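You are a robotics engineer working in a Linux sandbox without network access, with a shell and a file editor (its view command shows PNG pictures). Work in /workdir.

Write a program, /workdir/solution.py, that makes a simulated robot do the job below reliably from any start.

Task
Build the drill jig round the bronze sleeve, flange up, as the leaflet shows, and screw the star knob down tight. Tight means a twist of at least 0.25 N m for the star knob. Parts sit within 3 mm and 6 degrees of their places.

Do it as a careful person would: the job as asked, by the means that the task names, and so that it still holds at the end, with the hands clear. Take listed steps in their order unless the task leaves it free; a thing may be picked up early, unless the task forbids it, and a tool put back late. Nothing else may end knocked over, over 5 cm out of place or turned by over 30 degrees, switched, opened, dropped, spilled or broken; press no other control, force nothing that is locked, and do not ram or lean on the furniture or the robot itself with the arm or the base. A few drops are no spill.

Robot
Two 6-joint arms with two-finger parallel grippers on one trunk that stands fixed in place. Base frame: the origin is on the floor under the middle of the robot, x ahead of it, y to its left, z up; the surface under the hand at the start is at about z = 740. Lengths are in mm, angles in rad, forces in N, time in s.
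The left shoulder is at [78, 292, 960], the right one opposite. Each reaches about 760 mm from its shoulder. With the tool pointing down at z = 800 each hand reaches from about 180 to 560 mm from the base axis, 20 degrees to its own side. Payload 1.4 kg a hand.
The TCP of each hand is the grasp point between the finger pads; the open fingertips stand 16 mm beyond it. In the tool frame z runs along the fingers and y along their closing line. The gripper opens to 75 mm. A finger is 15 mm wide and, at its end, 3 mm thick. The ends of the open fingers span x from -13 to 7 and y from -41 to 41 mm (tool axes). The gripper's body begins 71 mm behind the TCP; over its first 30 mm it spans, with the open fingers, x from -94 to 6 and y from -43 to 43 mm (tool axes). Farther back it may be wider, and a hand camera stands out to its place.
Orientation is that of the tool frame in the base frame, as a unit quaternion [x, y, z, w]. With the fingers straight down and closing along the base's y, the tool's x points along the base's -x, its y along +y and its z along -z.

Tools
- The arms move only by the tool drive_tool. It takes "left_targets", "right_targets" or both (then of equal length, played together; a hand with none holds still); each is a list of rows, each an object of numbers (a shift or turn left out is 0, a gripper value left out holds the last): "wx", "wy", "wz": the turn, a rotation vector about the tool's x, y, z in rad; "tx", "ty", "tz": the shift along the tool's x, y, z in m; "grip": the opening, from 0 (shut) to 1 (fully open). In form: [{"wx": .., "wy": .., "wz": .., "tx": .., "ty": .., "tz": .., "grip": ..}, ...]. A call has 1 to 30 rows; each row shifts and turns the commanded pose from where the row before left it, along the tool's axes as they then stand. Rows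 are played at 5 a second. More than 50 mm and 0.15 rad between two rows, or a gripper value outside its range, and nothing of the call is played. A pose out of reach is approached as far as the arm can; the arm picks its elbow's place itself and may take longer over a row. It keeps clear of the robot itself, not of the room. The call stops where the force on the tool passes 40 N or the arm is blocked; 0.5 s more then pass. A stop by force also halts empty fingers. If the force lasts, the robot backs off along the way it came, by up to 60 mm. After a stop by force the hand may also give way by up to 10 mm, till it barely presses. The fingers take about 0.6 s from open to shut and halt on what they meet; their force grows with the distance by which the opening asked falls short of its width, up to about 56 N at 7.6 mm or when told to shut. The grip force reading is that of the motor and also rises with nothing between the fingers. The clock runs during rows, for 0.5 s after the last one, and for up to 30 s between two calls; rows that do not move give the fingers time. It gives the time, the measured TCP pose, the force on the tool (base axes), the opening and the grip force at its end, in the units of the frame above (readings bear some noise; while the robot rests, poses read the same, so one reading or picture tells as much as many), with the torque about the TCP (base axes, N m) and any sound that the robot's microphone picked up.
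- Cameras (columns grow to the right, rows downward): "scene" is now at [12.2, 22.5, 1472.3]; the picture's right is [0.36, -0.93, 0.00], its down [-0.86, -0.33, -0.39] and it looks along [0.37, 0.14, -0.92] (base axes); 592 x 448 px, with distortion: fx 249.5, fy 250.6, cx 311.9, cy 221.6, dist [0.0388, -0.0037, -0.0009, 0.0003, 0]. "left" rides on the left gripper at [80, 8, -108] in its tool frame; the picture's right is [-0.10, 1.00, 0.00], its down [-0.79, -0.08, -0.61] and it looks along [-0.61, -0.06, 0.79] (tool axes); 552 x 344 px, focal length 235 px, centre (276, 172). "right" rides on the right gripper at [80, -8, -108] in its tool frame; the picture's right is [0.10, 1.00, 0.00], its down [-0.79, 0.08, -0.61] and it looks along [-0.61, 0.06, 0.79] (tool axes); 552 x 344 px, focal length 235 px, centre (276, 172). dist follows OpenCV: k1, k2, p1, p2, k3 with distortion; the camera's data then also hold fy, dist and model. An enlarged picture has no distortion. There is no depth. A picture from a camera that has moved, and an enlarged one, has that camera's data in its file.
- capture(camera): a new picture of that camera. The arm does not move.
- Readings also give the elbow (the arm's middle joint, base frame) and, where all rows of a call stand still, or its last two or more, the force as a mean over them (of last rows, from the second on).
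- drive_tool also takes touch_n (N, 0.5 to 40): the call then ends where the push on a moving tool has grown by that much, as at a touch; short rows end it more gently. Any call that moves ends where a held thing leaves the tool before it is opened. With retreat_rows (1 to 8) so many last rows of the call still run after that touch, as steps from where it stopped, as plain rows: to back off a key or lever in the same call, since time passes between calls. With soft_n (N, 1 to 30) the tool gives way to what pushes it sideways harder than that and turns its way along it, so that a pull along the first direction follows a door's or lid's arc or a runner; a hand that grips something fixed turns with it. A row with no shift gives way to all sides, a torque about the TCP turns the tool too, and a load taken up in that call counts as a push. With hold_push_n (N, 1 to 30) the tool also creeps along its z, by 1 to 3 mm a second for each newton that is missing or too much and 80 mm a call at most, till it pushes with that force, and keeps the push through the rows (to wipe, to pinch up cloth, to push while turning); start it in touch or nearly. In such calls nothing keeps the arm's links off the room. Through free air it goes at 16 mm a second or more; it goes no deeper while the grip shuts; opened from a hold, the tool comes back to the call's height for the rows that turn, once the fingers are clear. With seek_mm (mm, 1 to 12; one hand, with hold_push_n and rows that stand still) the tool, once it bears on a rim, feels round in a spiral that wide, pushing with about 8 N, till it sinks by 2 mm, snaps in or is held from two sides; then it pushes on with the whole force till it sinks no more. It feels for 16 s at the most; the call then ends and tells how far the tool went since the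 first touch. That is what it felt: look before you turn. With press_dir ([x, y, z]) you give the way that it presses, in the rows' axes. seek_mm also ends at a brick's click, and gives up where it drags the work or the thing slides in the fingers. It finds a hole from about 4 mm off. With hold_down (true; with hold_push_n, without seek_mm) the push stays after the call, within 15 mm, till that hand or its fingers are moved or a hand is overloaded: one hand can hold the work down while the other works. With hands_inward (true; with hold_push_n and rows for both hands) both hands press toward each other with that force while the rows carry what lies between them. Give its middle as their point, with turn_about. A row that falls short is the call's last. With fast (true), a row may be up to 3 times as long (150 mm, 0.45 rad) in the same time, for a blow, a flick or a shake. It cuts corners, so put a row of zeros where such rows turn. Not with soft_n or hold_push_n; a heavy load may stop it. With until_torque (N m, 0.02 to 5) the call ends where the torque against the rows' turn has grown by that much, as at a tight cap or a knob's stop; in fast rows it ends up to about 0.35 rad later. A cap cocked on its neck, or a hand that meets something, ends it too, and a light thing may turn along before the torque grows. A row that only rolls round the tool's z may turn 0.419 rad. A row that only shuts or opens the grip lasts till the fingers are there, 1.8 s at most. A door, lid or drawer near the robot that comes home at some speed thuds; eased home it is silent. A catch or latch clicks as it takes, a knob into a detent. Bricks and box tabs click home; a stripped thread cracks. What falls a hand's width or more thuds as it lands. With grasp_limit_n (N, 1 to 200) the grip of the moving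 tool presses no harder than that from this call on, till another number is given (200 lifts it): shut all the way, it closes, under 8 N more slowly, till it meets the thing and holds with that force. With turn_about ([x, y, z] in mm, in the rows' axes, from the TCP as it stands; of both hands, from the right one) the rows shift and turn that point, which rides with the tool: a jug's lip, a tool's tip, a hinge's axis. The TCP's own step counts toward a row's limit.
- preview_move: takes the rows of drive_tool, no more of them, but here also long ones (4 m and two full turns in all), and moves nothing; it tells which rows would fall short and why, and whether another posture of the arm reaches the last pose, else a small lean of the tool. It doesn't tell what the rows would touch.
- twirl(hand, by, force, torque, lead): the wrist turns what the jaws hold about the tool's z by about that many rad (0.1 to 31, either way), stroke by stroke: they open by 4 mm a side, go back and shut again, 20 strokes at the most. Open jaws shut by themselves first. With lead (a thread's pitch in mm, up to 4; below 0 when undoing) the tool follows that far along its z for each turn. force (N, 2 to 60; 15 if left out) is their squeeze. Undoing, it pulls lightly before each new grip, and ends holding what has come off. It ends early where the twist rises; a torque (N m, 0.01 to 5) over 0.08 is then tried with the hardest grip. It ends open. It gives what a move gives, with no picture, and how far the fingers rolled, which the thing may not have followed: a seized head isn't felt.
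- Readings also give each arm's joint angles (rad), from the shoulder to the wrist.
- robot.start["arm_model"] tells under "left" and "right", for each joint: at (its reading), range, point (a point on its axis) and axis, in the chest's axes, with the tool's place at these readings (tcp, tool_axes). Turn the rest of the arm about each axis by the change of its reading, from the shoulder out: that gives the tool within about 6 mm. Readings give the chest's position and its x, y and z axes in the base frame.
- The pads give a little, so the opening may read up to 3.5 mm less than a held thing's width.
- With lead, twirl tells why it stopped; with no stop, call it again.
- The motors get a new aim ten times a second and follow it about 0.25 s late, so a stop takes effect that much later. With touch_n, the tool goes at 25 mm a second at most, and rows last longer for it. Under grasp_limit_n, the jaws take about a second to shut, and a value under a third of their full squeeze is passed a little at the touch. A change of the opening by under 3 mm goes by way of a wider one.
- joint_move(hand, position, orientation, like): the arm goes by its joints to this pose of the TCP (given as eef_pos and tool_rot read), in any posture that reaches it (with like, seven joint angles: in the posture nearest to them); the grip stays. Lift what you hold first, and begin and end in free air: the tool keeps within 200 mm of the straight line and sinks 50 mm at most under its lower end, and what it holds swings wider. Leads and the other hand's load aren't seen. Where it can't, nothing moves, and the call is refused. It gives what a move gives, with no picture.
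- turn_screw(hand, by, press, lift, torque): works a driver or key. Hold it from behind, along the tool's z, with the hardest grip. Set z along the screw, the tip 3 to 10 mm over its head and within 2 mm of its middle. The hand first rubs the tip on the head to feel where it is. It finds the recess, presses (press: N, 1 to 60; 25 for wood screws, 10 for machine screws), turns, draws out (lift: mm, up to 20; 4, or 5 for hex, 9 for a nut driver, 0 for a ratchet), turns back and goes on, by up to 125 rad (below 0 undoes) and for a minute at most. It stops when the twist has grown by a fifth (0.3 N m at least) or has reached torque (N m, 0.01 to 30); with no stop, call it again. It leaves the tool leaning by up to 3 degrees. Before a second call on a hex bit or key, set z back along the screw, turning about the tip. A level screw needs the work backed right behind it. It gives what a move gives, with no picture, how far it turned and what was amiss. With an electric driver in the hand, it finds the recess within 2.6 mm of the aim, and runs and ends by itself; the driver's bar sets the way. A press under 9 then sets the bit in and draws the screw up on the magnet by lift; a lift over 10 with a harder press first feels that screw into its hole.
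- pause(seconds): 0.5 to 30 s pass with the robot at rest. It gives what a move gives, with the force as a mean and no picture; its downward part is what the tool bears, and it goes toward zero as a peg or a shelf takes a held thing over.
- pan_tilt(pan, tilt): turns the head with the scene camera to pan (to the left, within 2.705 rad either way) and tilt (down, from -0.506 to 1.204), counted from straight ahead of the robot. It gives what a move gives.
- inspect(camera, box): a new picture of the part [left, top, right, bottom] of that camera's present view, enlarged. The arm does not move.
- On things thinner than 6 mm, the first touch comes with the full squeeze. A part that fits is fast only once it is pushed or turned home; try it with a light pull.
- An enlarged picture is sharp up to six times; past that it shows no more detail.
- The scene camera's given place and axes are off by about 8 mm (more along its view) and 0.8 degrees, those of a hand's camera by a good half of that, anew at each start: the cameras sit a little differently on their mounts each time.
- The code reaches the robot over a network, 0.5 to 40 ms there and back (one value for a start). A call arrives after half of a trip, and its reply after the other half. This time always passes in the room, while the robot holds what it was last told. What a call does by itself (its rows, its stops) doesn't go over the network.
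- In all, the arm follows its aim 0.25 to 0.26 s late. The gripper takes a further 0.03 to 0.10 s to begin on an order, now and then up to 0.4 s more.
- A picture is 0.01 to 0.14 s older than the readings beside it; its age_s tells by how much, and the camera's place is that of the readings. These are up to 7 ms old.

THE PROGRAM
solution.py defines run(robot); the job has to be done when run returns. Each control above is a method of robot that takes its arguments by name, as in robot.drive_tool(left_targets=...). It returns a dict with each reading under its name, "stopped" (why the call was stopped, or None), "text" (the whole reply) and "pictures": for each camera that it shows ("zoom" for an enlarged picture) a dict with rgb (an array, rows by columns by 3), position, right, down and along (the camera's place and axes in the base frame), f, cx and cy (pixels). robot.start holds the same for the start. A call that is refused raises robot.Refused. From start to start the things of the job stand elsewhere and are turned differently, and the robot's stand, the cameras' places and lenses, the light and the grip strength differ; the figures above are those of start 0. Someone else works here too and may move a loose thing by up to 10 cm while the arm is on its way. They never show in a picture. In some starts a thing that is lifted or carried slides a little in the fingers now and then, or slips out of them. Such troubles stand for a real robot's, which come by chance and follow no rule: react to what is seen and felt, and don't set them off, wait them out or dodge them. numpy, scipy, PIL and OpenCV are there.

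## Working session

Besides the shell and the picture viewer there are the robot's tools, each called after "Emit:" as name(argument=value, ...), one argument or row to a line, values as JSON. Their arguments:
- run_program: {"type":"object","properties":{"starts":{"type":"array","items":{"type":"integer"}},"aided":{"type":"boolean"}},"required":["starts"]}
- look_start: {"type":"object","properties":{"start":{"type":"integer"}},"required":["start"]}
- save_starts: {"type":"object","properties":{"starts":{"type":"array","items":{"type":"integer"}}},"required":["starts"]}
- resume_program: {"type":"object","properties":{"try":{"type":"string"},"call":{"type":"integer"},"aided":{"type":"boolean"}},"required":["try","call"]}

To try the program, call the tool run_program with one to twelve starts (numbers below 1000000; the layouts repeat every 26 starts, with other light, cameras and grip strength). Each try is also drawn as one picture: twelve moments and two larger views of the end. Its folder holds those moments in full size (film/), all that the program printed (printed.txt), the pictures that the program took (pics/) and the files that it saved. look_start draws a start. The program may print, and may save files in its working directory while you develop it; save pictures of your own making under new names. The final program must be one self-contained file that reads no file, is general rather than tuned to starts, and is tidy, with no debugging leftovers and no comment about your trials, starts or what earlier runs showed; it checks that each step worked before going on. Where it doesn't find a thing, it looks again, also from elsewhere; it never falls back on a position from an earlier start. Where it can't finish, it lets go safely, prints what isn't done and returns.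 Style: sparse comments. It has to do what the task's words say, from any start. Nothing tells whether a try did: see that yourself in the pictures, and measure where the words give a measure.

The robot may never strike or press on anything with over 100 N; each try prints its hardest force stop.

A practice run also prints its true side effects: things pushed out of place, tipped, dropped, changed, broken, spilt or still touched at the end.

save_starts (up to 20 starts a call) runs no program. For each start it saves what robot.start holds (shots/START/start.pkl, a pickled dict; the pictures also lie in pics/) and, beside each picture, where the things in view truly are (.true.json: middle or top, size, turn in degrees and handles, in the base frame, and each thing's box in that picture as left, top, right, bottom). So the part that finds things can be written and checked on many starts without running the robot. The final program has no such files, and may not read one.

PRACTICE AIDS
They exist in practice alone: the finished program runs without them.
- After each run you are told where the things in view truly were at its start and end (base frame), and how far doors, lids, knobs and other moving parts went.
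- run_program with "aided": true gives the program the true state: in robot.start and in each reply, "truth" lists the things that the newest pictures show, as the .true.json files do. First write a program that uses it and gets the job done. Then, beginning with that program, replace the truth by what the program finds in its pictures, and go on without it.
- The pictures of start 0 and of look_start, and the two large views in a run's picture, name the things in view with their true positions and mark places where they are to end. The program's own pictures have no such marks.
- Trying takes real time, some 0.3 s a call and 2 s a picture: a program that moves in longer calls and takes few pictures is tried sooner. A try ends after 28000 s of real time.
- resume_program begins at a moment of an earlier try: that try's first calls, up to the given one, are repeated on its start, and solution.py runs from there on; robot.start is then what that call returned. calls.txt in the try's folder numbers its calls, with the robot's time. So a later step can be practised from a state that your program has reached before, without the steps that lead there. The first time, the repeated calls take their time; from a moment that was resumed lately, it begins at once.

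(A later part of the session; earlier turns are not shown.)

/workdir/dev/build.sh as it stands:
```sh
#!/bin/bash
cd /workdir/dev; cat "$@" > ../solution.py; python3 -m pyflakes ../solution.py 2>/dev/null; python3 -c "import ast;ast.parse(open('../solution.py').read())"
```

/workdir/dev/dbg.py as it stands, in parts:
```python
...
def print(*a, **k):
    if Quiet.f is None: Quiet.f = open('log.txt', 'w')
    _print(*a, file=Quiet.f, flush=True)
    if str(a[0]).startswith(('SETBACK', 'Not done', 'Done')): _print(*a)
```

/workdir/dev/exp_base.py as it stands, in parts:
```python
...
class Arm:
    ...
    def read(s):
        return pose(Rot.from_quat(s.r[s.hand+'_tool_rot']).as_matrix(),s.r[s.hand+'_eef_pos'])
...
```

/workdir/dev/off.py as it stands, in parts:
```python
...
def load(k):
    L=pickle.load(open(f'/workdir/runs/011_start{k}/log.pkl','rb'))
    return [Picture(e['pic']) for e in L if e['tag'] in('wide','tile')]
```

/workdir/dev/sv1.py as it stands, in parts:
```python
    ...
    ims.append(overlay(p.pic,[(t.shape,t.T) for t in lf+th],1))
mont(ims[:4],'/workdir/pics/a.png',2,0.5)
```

Emit:
run_program(
  starts=[24,25,260,261,262,263,264,265,266,267,268,269],
)

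```text
start 24: the program ran to its end; ended at 1550 s after 663 calls; force stops 0; side effects: none; picture: runs/034_start24/film.png
truly, at the start (base frame, mm): jig base middle [330.0, 335.0, 814.0], turned -98.0 degrees; rest ring middle [357.0, 53.0, 746.0], turned 57.0 degrees; bronze sleeve middle [486.0, 354.0, 771.0], turned 8.0 degrees; guide pillar middle [501.0, 60.0, 796.0], turned -84.0 degrees; drill bush middle [469.0, -283.0, 752.0], turned -83.0 degrees; guide pillar middle [506.0, 4.0, 796.0], turned -84.0 degrees; drill bush middle [423.0, 78.0, 752.0], turned -75.0 degrees; bush plate middle [345.0, 176.0, 746.0], turned -163.0 degrees; clamping collar middle [584.0, -87.0, 753.0], turned 147.0 degrees; star knob middle [281.0, -38.0, 753.0], turned 168.0 degrees; pillar holder middle [509.0, -24.0, 750.0], turned -84.0 degrees
truly, at the end (base frame, mm): jig base middle [330.0, 334.0, 814.0], turned -98.0 degrees; rest ring middle [331.0, 334.0, 766.0], turned 77.0 degrees; bronze sleeve middle [330.0, 334.0, 803.0], turned 13.0 degrees; guide pillar middle [338.0, 390.0, 796.0], turned -114.0 degrees; drill bush middle [326.0, 312.0, 847.0], turned -73.0 degrees; guide pillar middle [321.0, 279.0, 796.0], turned 21.0 degrees; drill bush middle [333.0, 357.0, 847.0], turned -10.0 degrees; bush plate middle [329.0, 335.0, 840.0], turned -99.0 degrees; clamping collar middle [330.0, 334.0, 859.0], turned -58.0 degrees; star knob middle [330.0, 334.0, 885.0], turned -96.0 degrees
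Done: the jig is built and the knob is tight.

start 25: the program ran to its end; ended at 3295 s after 1525 calls; force stops 0; side effects: none; picture: runs/034_start25/film.png
truly, at the start (base frame, mm): jig base middle [461.0, 0.0, 814.0], turned 4.0 degrees; rest ring middle [411.0, 213.0, 746.0], turned -155.0 degrees; bronze sleeve middle [431.0, 386.0, 771.0], turned 167.0 degrees; guide pillar middle [634.0, -27.0, 796.0], turned -101.0 degrees; drill bush middle [436.0, 86.0, 752.0], turned 157.0 degrees; guide pillar middle [623.0, -82.0, 796.0], turned -101.0 degrees; drill bush middle [429.0, -230.0, 752.0], turned -142.0 degrees; bush plate middle [596.0, 387.0, 746.0], turned 80.0 degrees; clamping collar middle [527.0, 170.0, 753.0], turned 157.0 degrees; star knob middle [638.0, 131.0, 753.0], turned -103.0 degrees; pillar holder middle [617.0, -109.0, 750.0], turned -101.0 degrees
truly, at the end (base frame, mm): jig base middle [447.0, -158.0, 814.0], turned 3.0 degrees; rest ring middle [448.0, -159.0, 766.0], turned 177.0 degrees; bronze sleeve middle [447.0, -158.0, 803.0], turned 26.0 degrees; guide pillar middle [391.0, -161.0, 796.0], turned -114.0 degrees; drill bush middle [424.0, -160.0, 847.0], turned 113.0 degrees; guide pillar middle [503.0, -155.0, 796.0], turned -13.0 degrees; bush plate middle [447.0, -159.0, 840.0], turned 3.0 degrees; clamping collar middle [447.0, -159.0, 859.0], turned 115.0 degrees; star knob middle [447.0, -158.0, 885.0], turned -85.0 degrees
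Setback: the sleeve slipped out
Setback: the sleeve slipped out
Setback: the sleeve slipped out
Setback: the plate does not go in
Setback: the knob is not seen in its place
Done: the jig is built and the knob is tight.

start 260: the program ran to its end; ended at 1536 s after 670 calls; force stops 0; side effects: none; picture: runs/034_start260/film.png
truly, at the start (base frame, mm): jig base middle [319.0, 145.0, 814.0], turned -171.0 degrees; rest ring middle [464.0, 63.0, 746.0], turned 159.0 degrees; bronze sleeve middle [504.0, 238.0, 771.0], turned -69.0 degrees; guide pillar middle [529.0, -174.0, 796.0], turned -92.0 degrees; drill bush middle [327.0, -195.0, 752.0], turned -138.0 degrees; guide pillar middle [526.0, -230.0, 796.0], turned -92.0 degrees; drill bush middle [402.0, 7.0, 752.0], turned 160.0 degrees; bush plate middle [433.0, 356.0, 746.0], turned -41.0 degrees; clamping collar middle [368.0, -50.0, 753.0], turned -83.0 degrees; star knob middle [600.0, -243.0, 753.0], turned 175.0 degrees; pillar holder middle [525.0, -258.0, 750.0], turned -92.0 degrees
truly, at the end (base frame, mm): jig base middle [319.0, 145.0, 814.0], turned -172.0 degrees; rest ring middle [319.0, 144.0, 766.0], turned 63.0 degrees; bronze sleeve middle [318.0, 145.0, 803.0], turned -106.0 degrees; guide pillar middle [374.0, 152.0, 796.0], turned 8.0 degrees; drill bush middle [296.0, 141.0, 847.0], turned 20.0 degrees; guide pillar middle [264.0, 136.0, 796.0], turned -7.0 degrees; drill bush middle [342.0, 148.0, 847.0], turned -177.0 degrees; bush plate middle [319.0, 144.0, 840.0], turned 9.0 degrees; clamping collar middle [318.0, 145.0, 859.0], turned -45.0 degrees; star knob middle [319.0, 145.0, 885.0], turned -80.0 degrees
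Done: the jig is built and the knob is tight.

start 261: the program ran to its end; ended at 1798 s after 767 calls; force stops 0; side effects: none; picture: runs/034_start261/film.png
truly, at the start (base frame, mm): jig base middle [337.0, 122.0, 814.0], turned -179.0 degrees; rest ring middle [448.0, 223.0, 746.0], turned 97.0 degrees; bronze sleeve middle [461.0, 396.0, 771.0], turned -18.0 degrees; guide pillar middle [500.0, -146.0, 796.0], turned -90.0 degrees; drill bush middle [310.0, -113.0, 752.0], turned 124.0 degrees; guide pillar middle [500.0, -202.0, 796.0], turned -90.0 degrees; drill bush middle [551.0, -77.0, 752.0], turned -136.0 degrees; bush plate middle [535.0, 64.0, 746.0], turned -81.0 degrees; clamping collar middle [354.0, 11.0, 753.0], turned 117.0 degrees; star knob middle [441.0, -59.0, 753.0], turned 171.0 degrees; pillar holder middle [500.0, -230.0, 750.0], turned -90.0 degrees
truly, at the end (base frame, mm): jig base middle [337.0, 122.0, 814.0], turned -179.0 degrees; rest ring middle [336.0, 122.0, 766.0], turned 99.0 degrees; bronze sleeve middle [337.0, 122.0, 803.0], turned -103.0 degrees; guide pillar middle [392.0, 123.0, 796.0], turned 2.0 degrees; drill bush middle [359.0, 123.0, 847.0], turned 65.0 degrees; guide pillar middle [280.0, 121.0, 796.0], turned 152.0 degrees; drill bush middle [313.0, 122.0, 847.0], turned 136.0 degrees; bush plate middle [336.0, 122.0, 840.0], turned 1.0 degrees; clamping collar middle [336.0, 123.0, 859.0], turned 102.0 degrees; star knob middle [337.0, 122.0, 885.0], turned -132.0 degrees
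Setback: the ring slipped out
Setback: the sleeve slipped out
Done: the jig is built and the knob is tight.

start 262: the program ran to its end; ended at 1547 s after 670 calls; force stops 0; side effects: none; picture: runs/034_start262/film.png
truly, at the start (base frame, mm): jig base middle [352.0, -245.0, 814.0], turned -114.0 degrees; rest ring middle [529.0, 453.0, 746.0], turned 98.0 degrees; bronze sleeve middle [294.0, 238.0, 771.0], turned 139.0 degrees; guide pillar middle [491.0, -157.0, 796.0], turned -89.0 degrees; drill bush middle [550.0, -211.0, 752.0], turned 11.0 degrees; guide pillar middle [492.0, -213.0, 796.0], turned -89.0 degrees; drill bush middle [546.0, -34.0, 752.0], turned 100.0 degrees; bush plate middle [503.0, 179.0, 746.0], turned 111.0 degrees; clamping collar middle [502.0, 65.0, 753.0], turned 95.0 degrees; star knob middle [283.0, 3.0, 753.0], turned 25.0 degrees; pillar holder middle [492.0, -241.0, 750.0], turned -89.0 degrees
truly, at the end (base frame, mm): jig base middle [351.0, -245.0, 814.0], turned -114.0 degrees; rest ring middle [352.0, -246.0, 766.0], turned 15.0 degrees; bronze sleeve middle [351.0, -246.0, 803.0], turned 71.0 degrees; guide pillar middle [374.0, -194.0, 796.0], turned -52.0 degrees; drill bush middle [342.0, -266.0, 847.0], turned -161.0 degrees; guide pillar middle [329.0, -296.0, 796.0], turned 172.0 degrees; drill bush middle [360.0, -225.0, 847.0], turned 3.0 degrees; bush plate middle [351.0, -245.0, 840.0], turned -114.0 degrees; clamping collar middle [351.0, -245.0, 859.0], turned 118.0 degrees; star knob middle [351.0, -245.0, 885.0], turned -34.0 degrees
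Done: the jig is built and the knob is tight.

start 263: the program ran to its end; ended at 1422 s after 608 calls; force stops 0; side effects: none; picture: runs/034_start263/film.png
truly, at the start (base frame, mm): jig base middle [437.0, 110.0, 814.0], turned -175.0 degrees; rest ring middle [284.0, 372.0, 746.0], turned 130.0 degrees; bronze sleeve middle [509.0, 446.0, 771.0], turned -134.0 degrees; guide pillar middle [494.0, -25.0, 796.0], turned -86.0 degrees; drill bush middle [594.0, 103.0, 752.0], turned -163.0 degrees; guide pillar middle [498.0, -81.0, 796.0], turned -86.0 degrees; drill bush middle [428.0, -10.0, 752.0], turned -56.0 degrees; bush plate middle [393.0, 528.0, 746.0], turned -79.0 degrees; clamping collar middle [510.0, 228.0, 753.0], turned -126.0 degrees; star knob middle [307.0, -33.0, 753.0], turned -55.0 degrees; pillar holder middle [500.0, -109.0, 750.0], turned -86.0 degrees
truly, at the end (base frame, mm): jig base middle [359.0, 121.0, 814.0], turned -174.0 degrees; rest ring middle [358.0, 121.0, 766.0], turned 46.0 degrees; bronze sleeve middle [358.0, 121.0, 803.0], turned 173.0 degrees; guide pillar middle [414.0, 127.0, 796.0], turned -144.0 degrees; drill bush middle [336.0, 119.0, 847.0], turned 174.0 degrees; guide pillar middle [303.0, 115.0, 796.0], turned -128.0 degrees; drill bush middle [381.0, 124.0, 847.0], turned 10.0 degrees; bush plate middle [358.0, 121.0, 840.0], turned -174.0 degrees; clamping collar middle [358.0, 121.0, 859.0], turned -91.0 degrees; star knob middle [359.0, 121.0, 885.0], turned -23.0 degrees
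Done: the jig is built and the knob is tight.

start 264: the program ran to its end; ended at 1899 s after 841 calls; force stops 0; side effects: none; picture: runs/034_start264/film.png
truly, at the start (base frame, mm): jig base middle [584.0, 14.0, 814.0], turned 173.0 degrees; rest ring middle [414.0, -17.0, 746.0], turned 35.0 degrees; bronze sleeve middle [415.0, 251.0, 771.0], turned 107.0 degrees; guide pillar middle [623.0, -144.0, 796.0], turned -96.0 degrees; drill bush middle [463.0, -413.0, 752.0], turned 85.0 degrees; guide pillar middle [618.0, -200.0, 796.0], turned -96.0 degrees; drill bush middle [357.0, -19.0, 752.0], turned 56.0 degrees; bush plate middle [476.0, 152.0, 746.0], turned 17.0 degrees; clamping collar middle [328.0, -288.0, 753.0], turned -1.0 degrees; star knob middle [413.0, -217.0, 753.0], turned -4.0 degrees; pillar holder middle [615.0, -228.0, 750.0], turned -96.0 degrees
truly, at the end (base frame, mm): jig base middle [373.0, 133.0, 814.0], turned 172.0 degrees; rest ring middle [372.0, 134.0, 766.0], turned -92.0 degrees; bronze sleeve middle [372.0, 133.0, 803.0], turned 85.0 degrees; guide pillar middle [317.0, 140.0, 796.0], turned -36.0 degrees; drill bush middle [395.0, 130.0, 847.0], turned 155.0 degrees; drill bush middle [349.0, 137.0, 847.0], turned -40.0 degrees; bush plate middle [372.0, 133.0, 840.0], turned -8.0 degrees; clamping collar middle [373.0, 133.0, 859.0], turned -9.0 degrees; star knob middle [373.0, 133.0, 885.0], turned 55.0 degrees
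Done: the jig is built and the knob is tight.

start 265: the program ran to its end; ended at 1842 s after 802 calls; force stops 0; side effects: none; picture: runs/034_start265/film.png
truly, at the start (base frame, mm): jig base middle [648.0, 210.0, 814.0], turned 129.0 degrees; rest ring middle [574.0, 529.0, 746.0], turned -90.0 degrees; bronze sleeve middle [495.0, 245.0, 771.0], turned 41.0 degrees; guide pillar middle [551.0, 39.0, 796.0], turned -104.0 degrees; drill bush middle [460.0, 154.0, 752.0], turned -34.0 degrees; guide pillar middle [537.0, -15.0, 796.0], turned -104.0 degrees; drill bush middle [519.0, 158.0, 752.0], turned 18.0 degrees; bush plate middle [388.0, 520.0, 746.0], turned -105.0 degrees; clamping collar middle [428.0, 32.0, 753.0], turned 72.0 degrees; star knob middle [389.0, 187.0, 753.0], turned 0.0 degrees; pillar holder middle [530.0, -42.0, 750.0], turned -104.0 degrees
truly, at the end (base frame, mm): jig base middle [432.0, 317.0, 814.0], turned 129.0 degrees; rest ring middle [433.0, 317.0, 766.0], turned -42.0 degrees; bronze sleeve middle [432.0, 317.0, 803.0], turned 50.0 degrees; guide pillar middle [397.0, 361.0, 796.0], turned -126.0 degrees; drill bush middle [418.0, 335.0, 847.0], turned 95.0 degrees; guide pillar middle [468.0, 274.0, 796.0], turned 24.0 degrees; drill bush middle [447.0, 299.0, 847.0], turned 72.0 degrees; bush plate middle [432.0, 317.0, 840.0], turned 129.0 degrees; clamping collar middle [433.0, 317.0, 859.0], turned 66.0 degrees; star knob middle [432.0, 317.0, 885.0], turned 72.0 degrees
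Setback: the ring is not where it was
Done: the jig is built and the knob is tight.

start 266: the program ran to its end; ended at 1533 s after 671 calls; force stops 0; side effects: none; picture: runs/034_start266/film.png
truly, at the start (base frame, mm): jig base middle [551.0, 250.0, 814.0], turned -127.0 degrees; rest ring middle [427.0, 71.0, 746.0], turned -67.0 degrees; bronze sleeve middle [359.0, 362.0, 771.0], turned 129.0 degrees; guide pillar middle [609.0, 47.0, 796.0], turned -81.0 degrees; drill bush middle [467.0, 15.0, 752.0], turned 143.0 degrees; guide pillar middle [617.0, -9.0, 796.0], turned -81.0 degrees; drill bush middle [349.0, 146.0, 752.0], turned -55.0 degrees; bush plate middle [521.0, 504.0, 746.0], turned 120.0 degrees; clamping collar middle [415.0, 146.0, 753.0], turned 30.0 degrees; star knob middle [422.0, 232.0, 753.0], turned 166.0 degrees
truly, at the end (base frame, mm): jig base middle [446.0, 277.0, 814.0], turned -124.0 degrees; rest ring middle [447.0, 277.0, 766.0], turned -161.0 degrees; bronze sleeve middle [446.0, 277.0, 803.0], turned 110.0 degrees; guide pillar middle [477.0, 324.0, 796.0], turned -169.0 degrees; drill bush middle [433.0, 259.0, 847.0], turned -13.0 degrees; guide pillar middle [415.0, 231.0, 796.0], turned -19.0 degrees; drill bush middle [459.0, 296.0, 847.0], turned 62.0 degrees; bush plate middle [446.0, 277.0, 840.0], turned -124.0 degrees; clamping collar middle [446.0, 277.0, 859.0], turned 131.0 degrees; star knob middle [446.0, 277.0, 885.0], turned -166.0 degrees
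Done: the jig is built and the knob is tight.

start 267: the program ran to its end; ended at 1908 s after 843 calls; force stops 0; side effects: none; picture: runs/034_start267/film.png
truly, at the start (base frame, mm): jig base middle [464.0, 93.0, 814.0], turned 81.0 degrees; rest ring middle [539.0, -55.0, 746.0], turned 149.0 degrees; bronze sleeve middle [428.0, 250.0, 771.0], turned -129.0 degrees; guide pillar middle [569.0, -139.0, 796.0], turned -115.0 degrees; drill bush middle [615.0, -43.0, 752.0], turned -28.0 degrees; guide pillar middle [545.0, -190.0, 796.0], turned -115.0 degrees; drill bush middle [350.0, -222.0, 752.0], turned 95.0 degrees; bush plate middle [467.0, 401.0, 746.0], turned -103.0 degrees; clamping collar middle [388.0, -95.0, 753.0], turned 117.0 degrees; star knob middle [409.0, -249.0, 753.0], turned -159.0 degrees; pillar holder middle [533.0, -215.0, 750.0], turned -115.0 degrees
truly, at the end (base frame, mm): jig base middle [382.0, 100.0, 814.0], turned 81.0 degrees; rest ring middle [382.0, 99.0, 766.0], turned -174.0 degrees; bronze sleeve middle [381.0, 100.0, 803.0], turned -154.0 degrees; guide pillar middle [390.0, 155.0, 796.0], turned -144.0 degrees; drill bush middle [378.0, 77.0, 847.0], turned -114.0 degrees; guide pillar middle [372.0, 44.0, 796.0], turned -68.0 degrees; drill bush middle [385.0, 122.0, 847.0], turned -157.0 degrees; bush plate middle [381.0, 100.0, 840.0], turned 81.0 degrees; clamping collar middle [381.0, 100.0, 859.0], turned 61.0 degrees; star knob middle [382.0, 100.0, 885.0], turned -22.0 degrees
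Setback: the knob is not seen in its place
Done: the jig is built and the knob is tight.

start 268: the program ran to its end; ended at 1659 s after 685 calls; force stops 0; side effects: none; picture: runs/034_start268/film.png
truly, at the start (base frame, mm): jig base middle [370.0, 143.0, 814.0], turned 47.0 degrees; rest ring middle [357.0, 471.0, 746.0], turned 129.0 degrees; bronze sleeve middle [376.0, 317.0, 771.0], turned 72.0 degrees; guide pillar middle [529.0, -36.0, 796.0], turned -80.0 degrees; drill bush middle [429.0, -49.0, 752.0], turned 93.0 degrees; guide pillar middle [538.0, -92.0, 796.0], turned -80.0 degrees; drill bush middle [323.0, -163.0, 752.0], turned 44.0 degrees; bush plate middle [620.0, 284.0, 746.0], turned -24.0 degrees; clamping collar middle [581.0, 45.0, 753.0], turned 142.0 degrees; star knob middle [643.0, -66.0, 753.0], turned -151.0 degrees
truly, at the end (base frame, mm): jig base middle [369.0, 143.0, 814.0], turned 47.0 degrees; rest ring middle [370.0, 143.0, 766.0], turned 25.0 degrees; bronze sleeve middle [369.0, 143.0, 803.0], turned 44.0 degrees; guide pillar middle [408.0, 184.0, 796.0], turned -134.0 degrees; drill bush middle [384.0, 160.0, 847.0], turned 63.0 degrees; guide pillar middle [331.0, 102.0, 796.0], turned -59.0 degrees; drill bush middle [353.0, 126.0, 847.0], turned -134.0 degrees; bush plate middle [369.0, 143.0, 840.0], turned 47.0 degrees; clamping collar middle [369.0, 143.0, 859.0], turned -141.0 degrees; star knob middle [369.0, 143.0, 885.0], turned -12.0 degrees
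Done: the jig is built and the knob is tight.

start 269: the program ran to its end; ended at 1677 s after 728 calls; force stops 0; side effects: none; picture: runs/034_start269/film.png
truly, at the start (base frame, mm): jig base middle [377.0, 101.0, 814.0], turned 134.0 degrees; rest ring middle [430.0, 262.0, 746.0], turned 158.0 degrees; bronze sleeve middle [519.0, 24.0, 771.0], turned -20.0 degrees; guide pillar middle [522.0, -112.0, 796.0], turned -88.0 degrees; drill bush middle [396.0, -138.0, 752.0], turned 100.0 degrees; guide pillar middle [524.0, -168.0, 796.0], turned -88.0 degrees; drill bush middle [738.0, -299.0, 752.0], turned -172.0 degrees; bush plate middle [584.0, 298.0, 746.0], turned 173.0 degrees; clamping collar middle [424.0, -203.0, 753.0], turned -35.0 degrees; star knob middle [418.0, -305.0, 753.0], turned 133.0 degrees; pillar holder middle [525.0, -196.0, 750.0], turned -88.0 degrees
truly, at the end (base frame, mm): jig base middle [377.0, 101.0, 814.0], turned 134.0 degrees; rest ring middle [377.0, 100.0, 766.0], turned 82.0 degrees; bronze sleeve middle [376.0, 101.0, 803.0], turned 8.0 degrees; guide pillar middle [338.0, 141.0, 796.0], turned -61.0 degrees; drill bush middle [361.0, 117.0, 847.0], turned -124.0 degrees; guide pillar middle [415.0, 60.0, 796.0], turned 15.0 degrees; drill bush middle [392.0, 84.0, 847.0], turned 108.0 degrees; bush plate middle [376.0, 100.0, 840.0], turned 134.0 degrees; clamping collar middle [377.0, 100.0, 859.0], turned 55.0 degrees; star knob middle [377.0, 101.0, 885.0], turned -75.0 degrees
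Setback: the knob is not seen in its place
Done: the jig is built and the knob is tight.
```

```bash
cd /workdir/runs; ls 034_start25; ls 034_start25/pics | wc -l; head -20 034_start25/calls.txt | cut -c1-300; tail -30 034_start267/calls.txt | cut -c1-300; cat 034_start25/printed.txt
```

```text
calls.txt
film
film.png
pics
printed.txt
solution.py
648
1 3.0 s drive_tool
2 8.0 s drive_tool
3 9.1 s pan_tilt
4 9.1 s capture
5 9.1 s inspect
6 9.2 s inspect
7 9.2 s inspect
8 9.3 s inspect
9 9.3 s inspect
10 9.4 s inspect
11 9.4 s inspect
12 9.4 s inspect
13 9.5 s inspect
14 40.8 s drive_tool
15 40.8 s inspect
16 41.5 s inspect
17 52.2 s drive_tool
18 52.3 s inspect
19 62.5 s drive_tool
20 62.5 s inspect
814 1871.9 s drive_tool
815 1871.9 s inspect
816 1875.3 s drive_tool
817 1876.8 s drive_tool
818 1878.3 s drive_tool
819 1883.9 s drive_tool
820 1885.2 s drive_tool
821 1886.5 s drive_tool
822 1887.8 s drive_tool
823 1889.1 s drive_tool
824 1890.4 s drive_tool
825 1891.7 s drive_tool
826 1893.0 s drive_tool
827 1894.6 s drive_tool
828 1896.1 s drive_tool
829 1897.6 s drive_tool
830 1897.6 s inspect
831 1902.5 s drive_tool
832 1907.2 s drive_tool
833 1908.2 s pan_tilt
834 1908.2 s capture
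835 1908.2 s inspect
836 1908.3 s inspect
837 1908.3 s inspect
838 1908.3 s inspect
839 1908.3 s inspect
840 1908.3 s inspect
841 1908.4 s inspect
842 1908.4 s inspect
843 1908.4 s inspect
Setback: the sleeve slipped out
Setback: the sleeve slipped out
Setback: the sleeve slipped out
Setback: the plate does not go in
Setback: the knob is not seen in its place
Done: the jig is built and the knob is tight.
```

View /workdir/runs/034_start25/film.png

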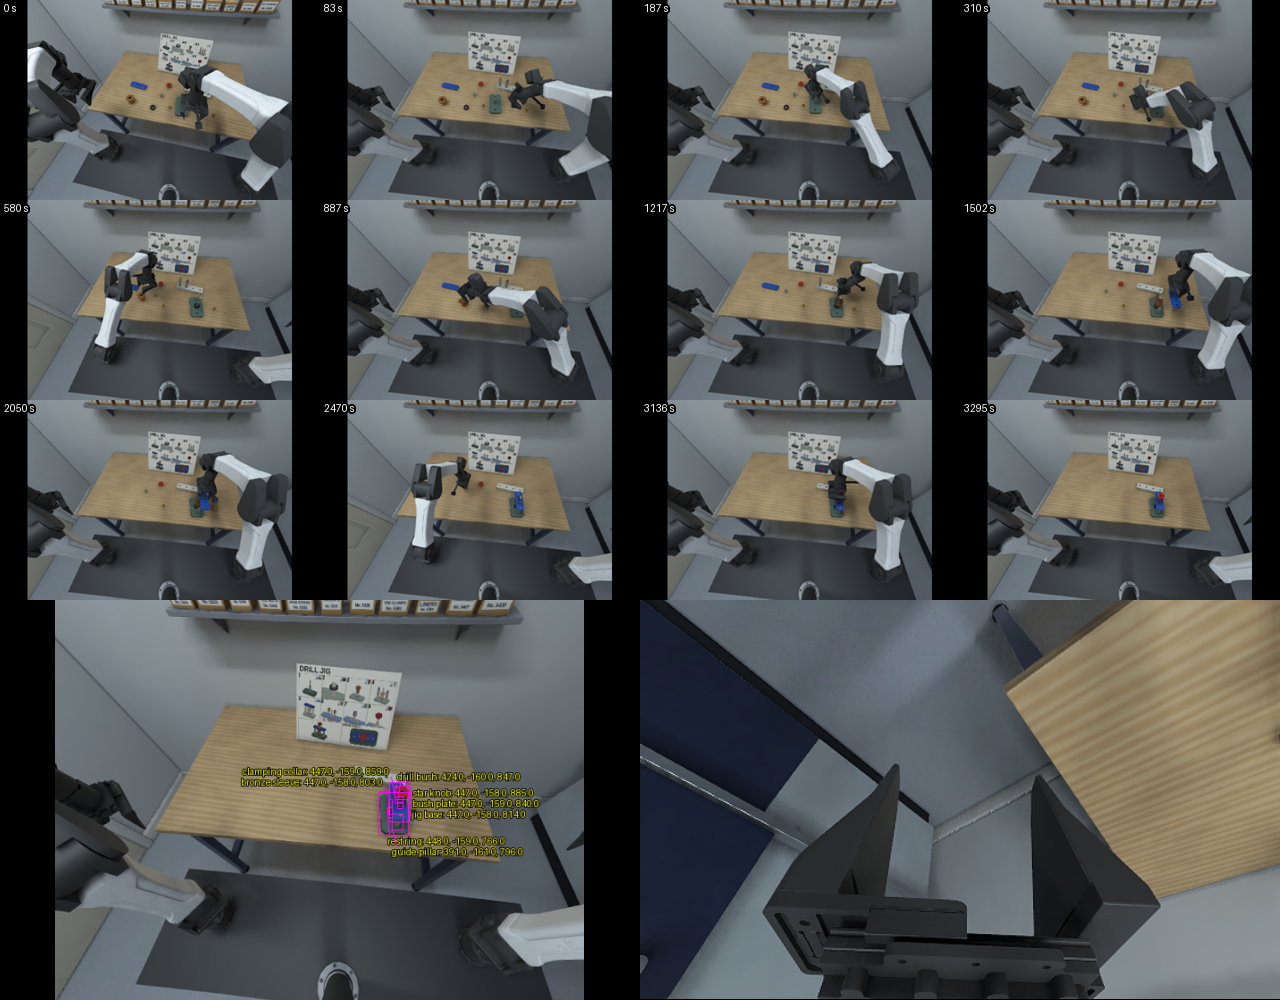

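```bash
cd /workdir/dev; cat > pv.py <<'E'
"""pv.py last RUNGLOB | pv.py RUN cols scale calls..."""
import sys,glob,json,os,cv2,numpy as np
def pics(run):
    out=[]
    for f in glob.glob(f'/workdir/runs/{run}/pics/*_zoom.json'):
        d=json.load(open(f)); out.append((int(os.path.basename(f).split('_')[0]),f[:-5]+'.png',d['position'][2]>1400))
    return sorted(out)
def sheet(items,cols,scale):
    ims=[]
    for tag,f in items:
        im=cv2.resize(cv2.imread(f),(int(552*scale),int(344*scale)),interpolation=cv2.INTER_AREA)
        cv2.putText(im,tag,(4,16),0,0.55,(0,255,255),1); ims.append(im)
    ims+=[0*ims[0]]*(-len(ims)%cols)
    cv2.imwrite('/workdir/pics/a.png',np.vstack([np.hstack(ims[i:i+cols]) for i in range(0,len(ims),cols)]))
if sys.argv[1]=='last':
    runs=sorted(os.path.basename(r) for r in glob.glob('/workdir/runs/'+sys.argv[2]))
    sheet([(r,[p for p in pics(r) if not p[2]][-1][1]) for r in runs],3,0.9)
elif sys.argv[2]=='list':
    t={int(l.split()[0]):float(l.split()[1]) for l in open(f'/workdir/runs/{sys.argv[1]}/calls.txt')}
    P=pics(sys.argv[1]); print('surveys at',[(n,t[n]) for (n,f,s),b in zip(P,[(0,0,0)]+P) if s and not b[2]])
else:
    a,b=int(sys.argv[4]),int(sys.argv[5]); step=int(sys.argv[6]) if len(sys.argv)>6 else 1
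    sheet([(str(n),f) for n,f,s in pics(sys.argv[1]) if a<=n<=b and not s][::step],int(sys.argv[2]),float(sys.argv[3]))
E
python3 pv.py last '034_*'; for k in 25 267 269 261 265; do python3 pv.py 034_start$k list; done
```

```text
surveys at [(6, 8.2), (58, 151.3), (150, 359.2)]
surveys at [(6, 7.7), (124, 342.8), (159, 426.2)]Traceback (most recent call last):
  File "/workdir/dev/pv.py", line 20, in <module>
    P=pics(sys.argv[1]); print('surveys at',[(n,t[n]) for (n,f,s),b in zip(P,[(0,0,0)]+P) if s and not b[2]])
                                                ~^^^
KeyError: 1584
Traceback (most recent call last):
  File "/workdir/dev/pv.py", line 20, in <module>
    P=pics(sys.argv[1]); print('surveys at',[(n,t[n]) for (n,f,s),b in zip(P,[(0,0,0)]+P) if s and not b[2]])
                                                ~^^^
KeyError: 894
Traceback (most recent call last):
  File "/workdir/dev/pv.py", line 20, in <module>
    P=pics(sys.argv[1]); print('surveys at',[(n,t[n]) for (n,f,s),b in zip(P,[(0,0,0)]+P) if s and not b[2]])
                                                ~^^^
KeyError: 777
```

View /workdir/pics/a.png

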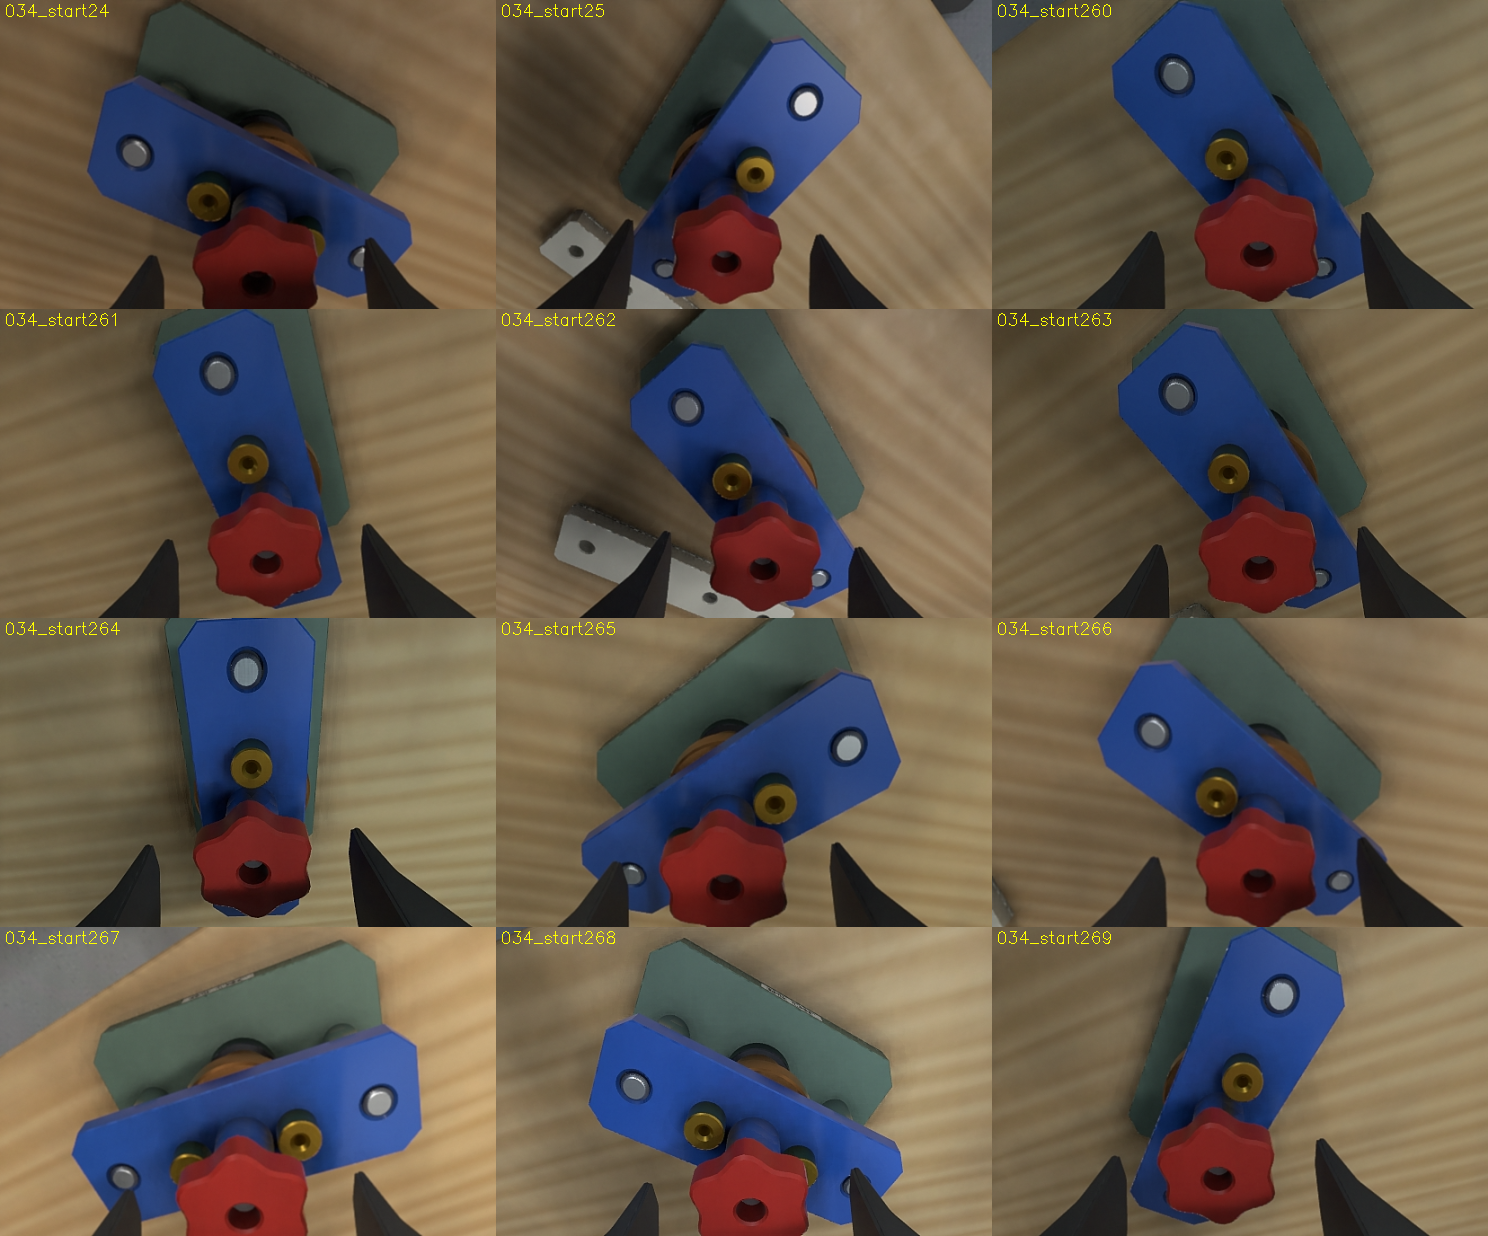

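```bash
cd /workdir/dev; sed -i 's/(n,t\[n\])/n/' pv.py; for k in 25 267 269; do python3 pv.py 034_start$k list; grep pan_tilt ../runs/034_start$k/calls.txt | tr '\n' ';'; echo; done; cat ../runs/034_start267/pics/$(ls ../runs/034_start267/pics | grep json | tail -1)
```

```text
surveys at [6, 256, 289, 335, 1049, 1390, 1584]
3 9.1 s pan_tilt;217 549.7 s pan_tilt;248 626.7 s pan_tilt;292 747.9 s pan_tilt;987 2114.4 s pan_tilt;1323 2826.4 s pan_tilt;1515 3294.2 s pan_tilt;
surveys at [6, 701, 894]
3 9.2 s pan_tilt;645 1453.8 s pan_tilt;833 1908.2 s pan_tilt;
surveys at [6, 598, 777]
3 8.7 s pan_tilt;544 1250.8 s pan_tilt;718 1676.6 s pan_tilt;
{"position": [28.8, 7.5, 1483.9], "right": [0.1002, -0.995, 0.0], "down": [-0.8383, -0.0844, -0.5387], "along": [0.536, 0.054, -0.8425], "f": 1242.8, "cx": 905.3, "cy": 400.3, "age_s": 0.032}
```

```bash
cd /workdir/dev; python3 - <<'E'
import sys; sys.argv=['x','034_start25','list']
exec(open('pv.py').read())
items=[]
for r,n in (('034_start25',1390),('034_start267',701),('034_start269',598)):
    P=[p for p in pics(r) if not p[2] and p[0]<n][-4:]
    items+=[(r[4:]+' '+str(p[0]),p[1]) for p in P]
sheet(items,4,0.8)
E
sed -n 630,646p ../runs/034_start267/calls.txt
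```

```text
surveys at [6, 256, 289, 335, 1049, 1390, 1584]
630 1415.5 s drive_tool
631 1419.1 s drive_tool
632 1422.7 s drive_tool
633 1426.2 s drive_tool
634 1427.3 s drive_tool
635 1428.8 s drive_tool
636 1430.3 s drive_tool
637 1431.8 s drive_tool
638 1437.8 s drive_tool
639 1440.1 s drive_tool
640 1441.8 s drive_tool
641 1441.8 s inspect
642 1444.3 s drive_tool
643 1448.0 s drive_tool
644 1452.8 s drive_tool
645 1453.8 s pan_tilt
646 1453.8 s capture
```

View /workdir/pics/a.png

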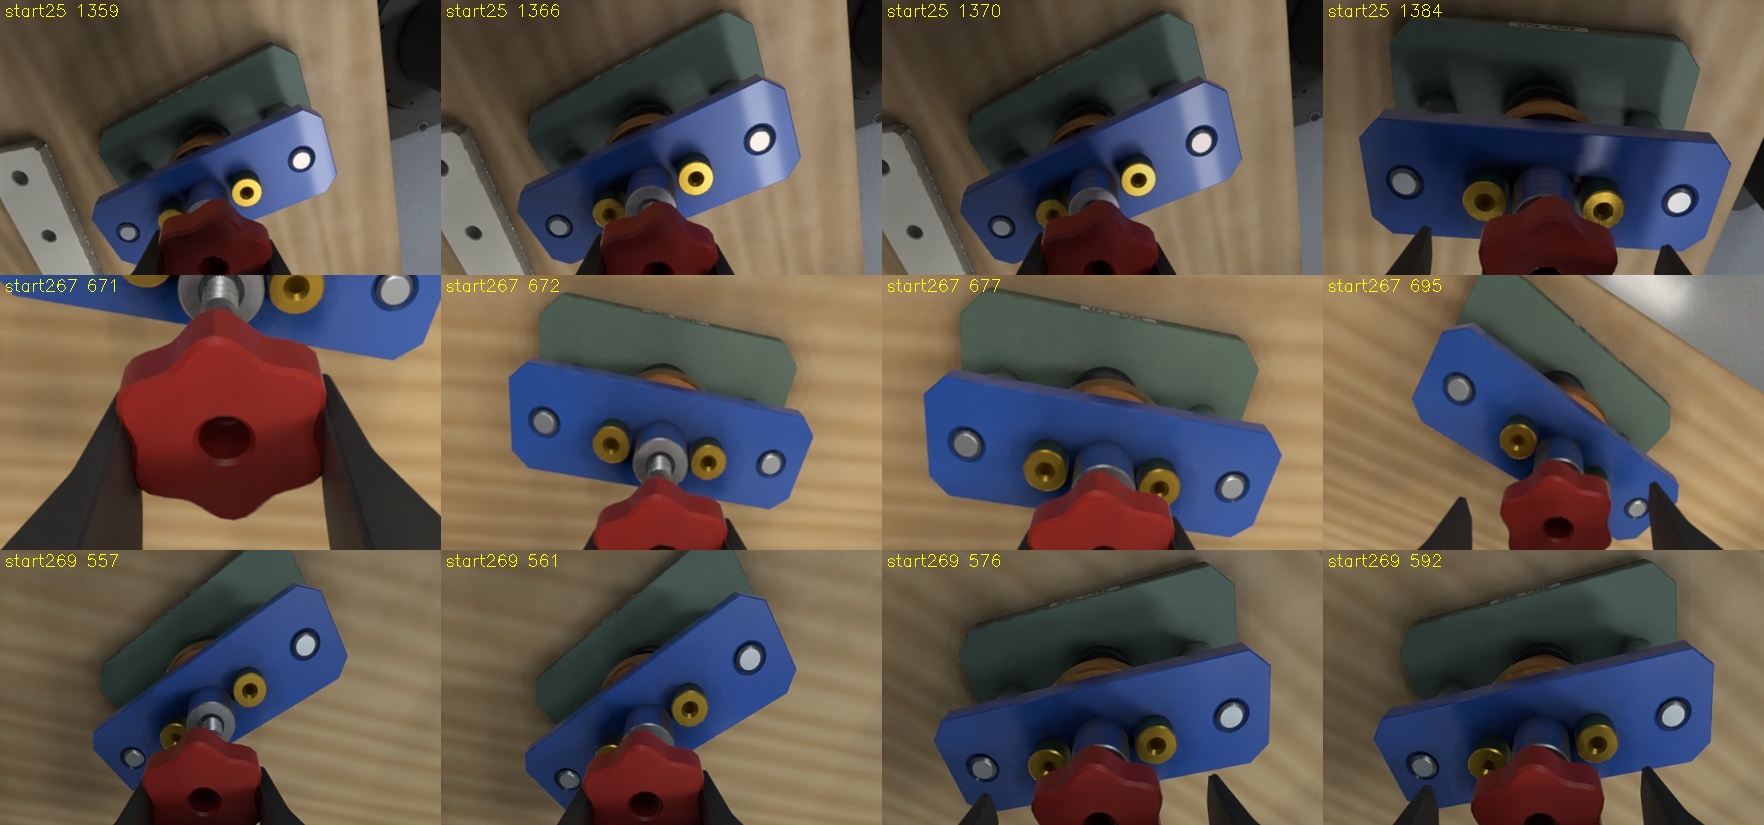

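```bash
cd /workdir/dev; python3 - <<'E'
import sys; sys.argv=['x','034_start25','list']
exec(open('pv.py').read())
P=[p for p in pics('034_start25') if not p[2] and 640<p[0]<1100]
print(len(P),[p[0] for p in P])
P=P[:16]+P[16:-20:8]+P[-20:]
sheet([(str(p[0]),p[1]) for p in P],7,0.5)
E
```

```text
surveys at [6, 256, 289, 335, 1049, 1390, 1584]
73 [647, 654, 662, 673, 674, 682, 690, 698, 706, 714, 723, 731, 732, 740, 748, 756, 757, 765, 774, 782, 783, 791, 799, 807, 808, 816, 824, 833, 834, 842, 850, 858, 859, 867, 875, 883, 884, 893, 901, 909, 910, 918, 926, 934, 935, 943, 952, 960, 961, 969, 977, 985, 986, 994, 1002, 1010, 1011, 1020, 1028, 1036, 1045, 1059, 1062, 1067, 1074, 1077, 1078, 1081, 1086, 1089, 1091, 1098, 1099]
```

View /workdir/pics/a.png

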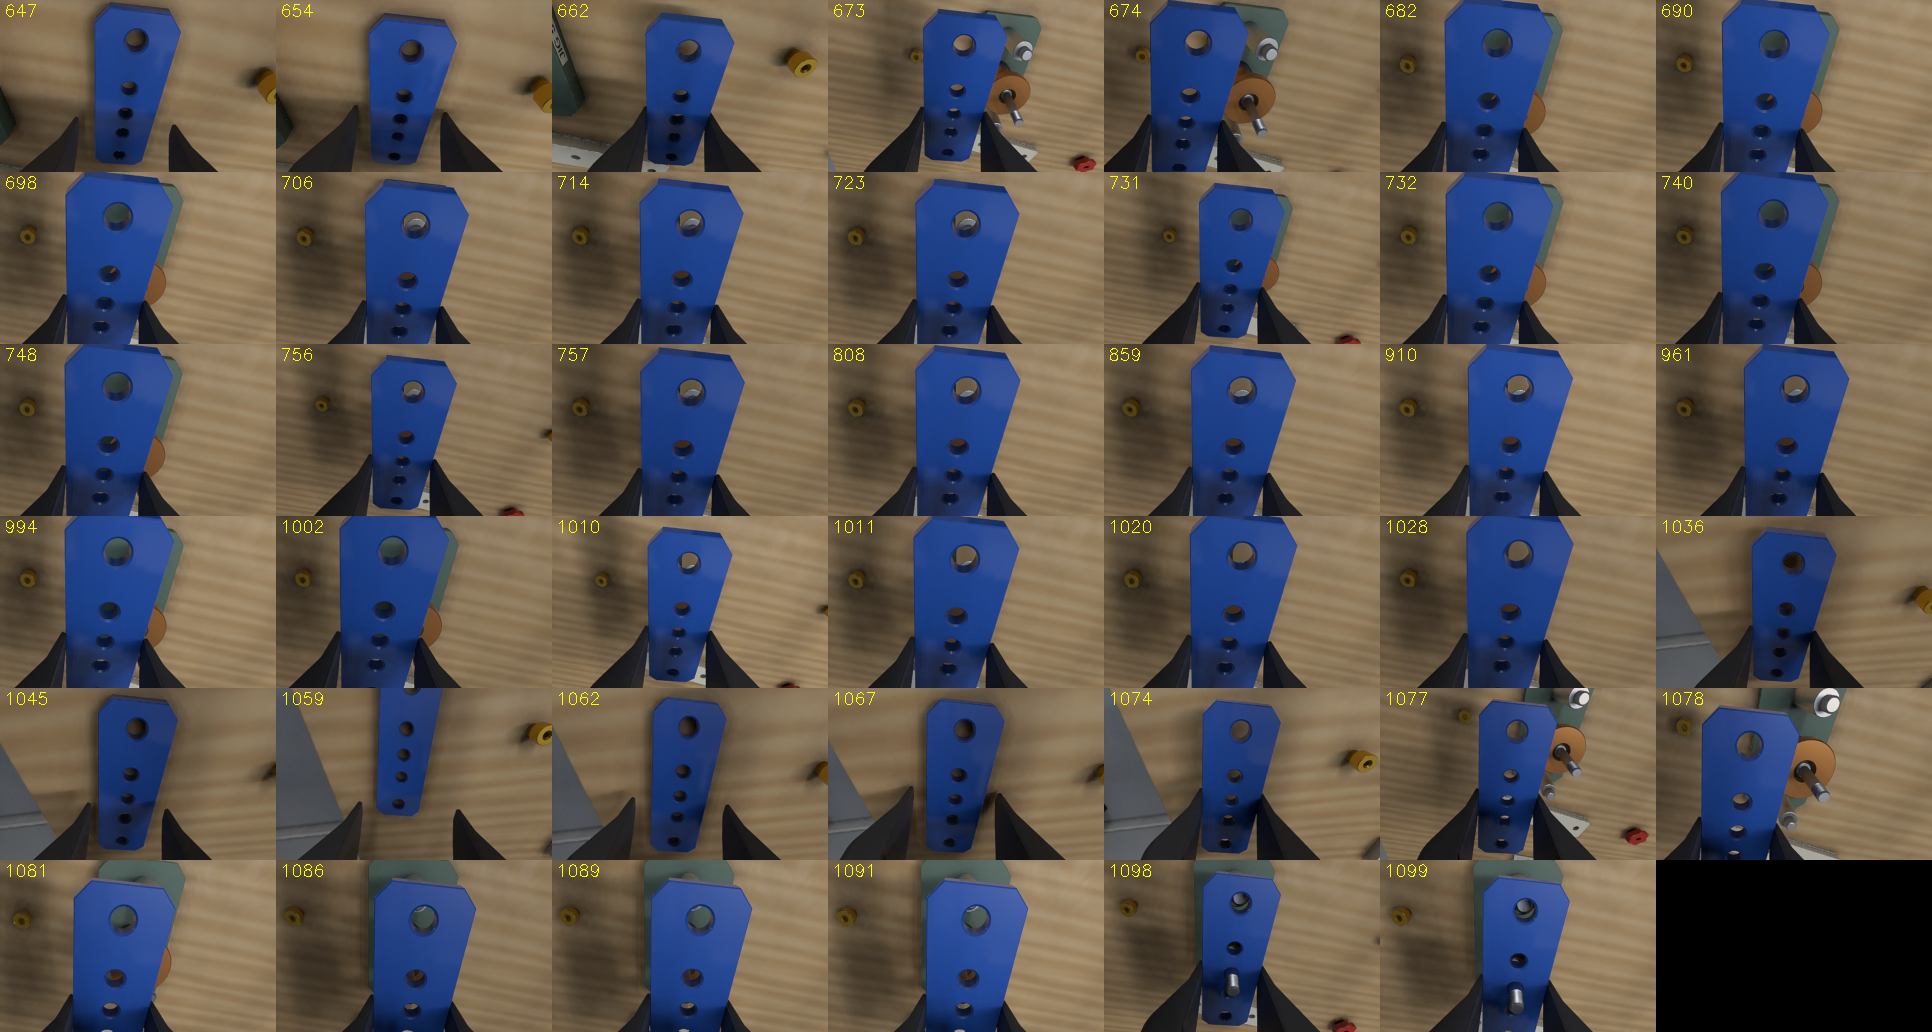

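```bash
cd /workdir/dev; cp ../solution.py final034.py; ./build.sh $(cat files.txt)
```

```text
(no output)
```

Emit:
run_program(
  starts=[25,267],
)

```text
start 25: the program ran to its end; ended at 2383 s after 1045 calls; force stops 0; side effects: none; picture: runs/035_start25/film.png
truly, at the start (base frame, mm): jig base middle [461.0, 0.0, 814.0], turned 4.0 degrees; rest ring middle [411.0, 213.0, 746.0], turned -155.0 degrees; bronze sleeve middle [431.0, 386.0, 771.0], turned 167.0 degrees; guide pillar middle [634.0, -27.0, 796.0], turned -101.0 degrees; drill bush middle [436.0, 86.0, 752.0], turned 157.0 degrees; guide pillar middle [623.0, -82.0, 796.0], turned -101.0 degrees; drill bush middle [429.0, -230.0, 752.0], turned -142.0 degrees; bush plate middle [596.0, 387.0, 746.0], turned 80.0 degrees; clamping collar middle [527.0, 170.0, 753.0], turned 157.0 degrees; star knob middle [638.0, 131.0, 753.0], turned -103.0 degrees; pillar holder middle [617.0, -109.0, 750.0], turned -101.0 degrees
truly, at the end (base frame, mm): jig base middle [449.0, -158.0, 814.0], turned 1.0 degrees; rest ring middle [449.0, -159.0, 766.0], turned 174.0 degrees; bronze sleeve middle [448.0, -159.0, 803.0], turned 174.0 degrees; guide pillar middle [393.0, -160.0, 796.0], turned -110.0 degrees; drill bush middle [425.0, -159.0, 847.0], turned 111.0 degrees; guide pillar middle [505.0, -157.0, 796.0], turned -15.0 degrees; bush plate middle [448.0, -158.0, 840.0], turned 1.0 degrees; clamping collar middle [449.0, -158.0, 859.0], turned 97.0 degrees; star knob middle [449.0, -158.0, 885.0], turned -91.0 degrees
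SETBACK the sleeve slipped out 601.3 
SETBACK the plate slipped out 1209.2 
Done: the jig is built and the knob is tight.

start 267: the program ran to its end; ended at 1948 s after 842 calls; force stops 0; side effects: none; picture: runs/035_start267/film.png
truly, at the start (base frame, mm): jig base middle [464.0, 93.0, 814.0], turned 81.0 degrees; rest ring middle [539.0, -55.0, 746.0], turned 149.0 degrees; bronze sleeve middle [428.0, 250.0, 771.0], turned -129.0 degrees; guide pillar middle [569.0, -139.0, 796.0], turned -115.0 degrees; drill bush middle [615.0, -43.0, 752.0], turned -28.0 degrees; guide pillar middle [545.0, -190.0, 796.0], turned -115.0 degrees; drill bush middle [350.0, -222.0, 752.0], turned 95.0 degrees; bush plate middle [467.0, 401.0, 746.0], turned -103.0 degrees; clamping collar middle [388.0, -95.0, 753.0], turned 117.0 degrees; star knob middle [409.0, -249.0, 753.0], turned -159.0 degrees; pillar holder middle [533.0, -215.0, 750.0], turned -115.0 degrees
truly, at the end (base frame, mm): jig base middle [383.0, 99.0, 814.0], turned 82.0 degrees; rest ring middle [384.0, 99.0, 766.0], turned -24.0 degrees; bronze sleeve middle [383.0, 100.0, 803.0], turned -153.0 degrees; guide pillar middle [391.0, 155.0, 796.0], turned -143.0 degrees; drill bush middle [379.0, 77.0, 847.0], turned -97.0 degrees; guide pillar middle [375.0, 44.0, 796.0], turned -67.0 degrees; drill bush middle [386.0, 122.0, 847.0], turned -126.0 degrees; bush plate middle [382.0, 99.0, 840.0], turned 81.0 degrees; clamping collar middle [383.0, 99.0, 859.0], turned 63.0 degrees; star knob middle [383.0, 99.0, 885.0], turned 39.0 degrees
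SETBACK the ring is not where it was 237.9 
SETBACK the plate slipped out 739.8 
Done: the jig is built and the knob is tight.
```

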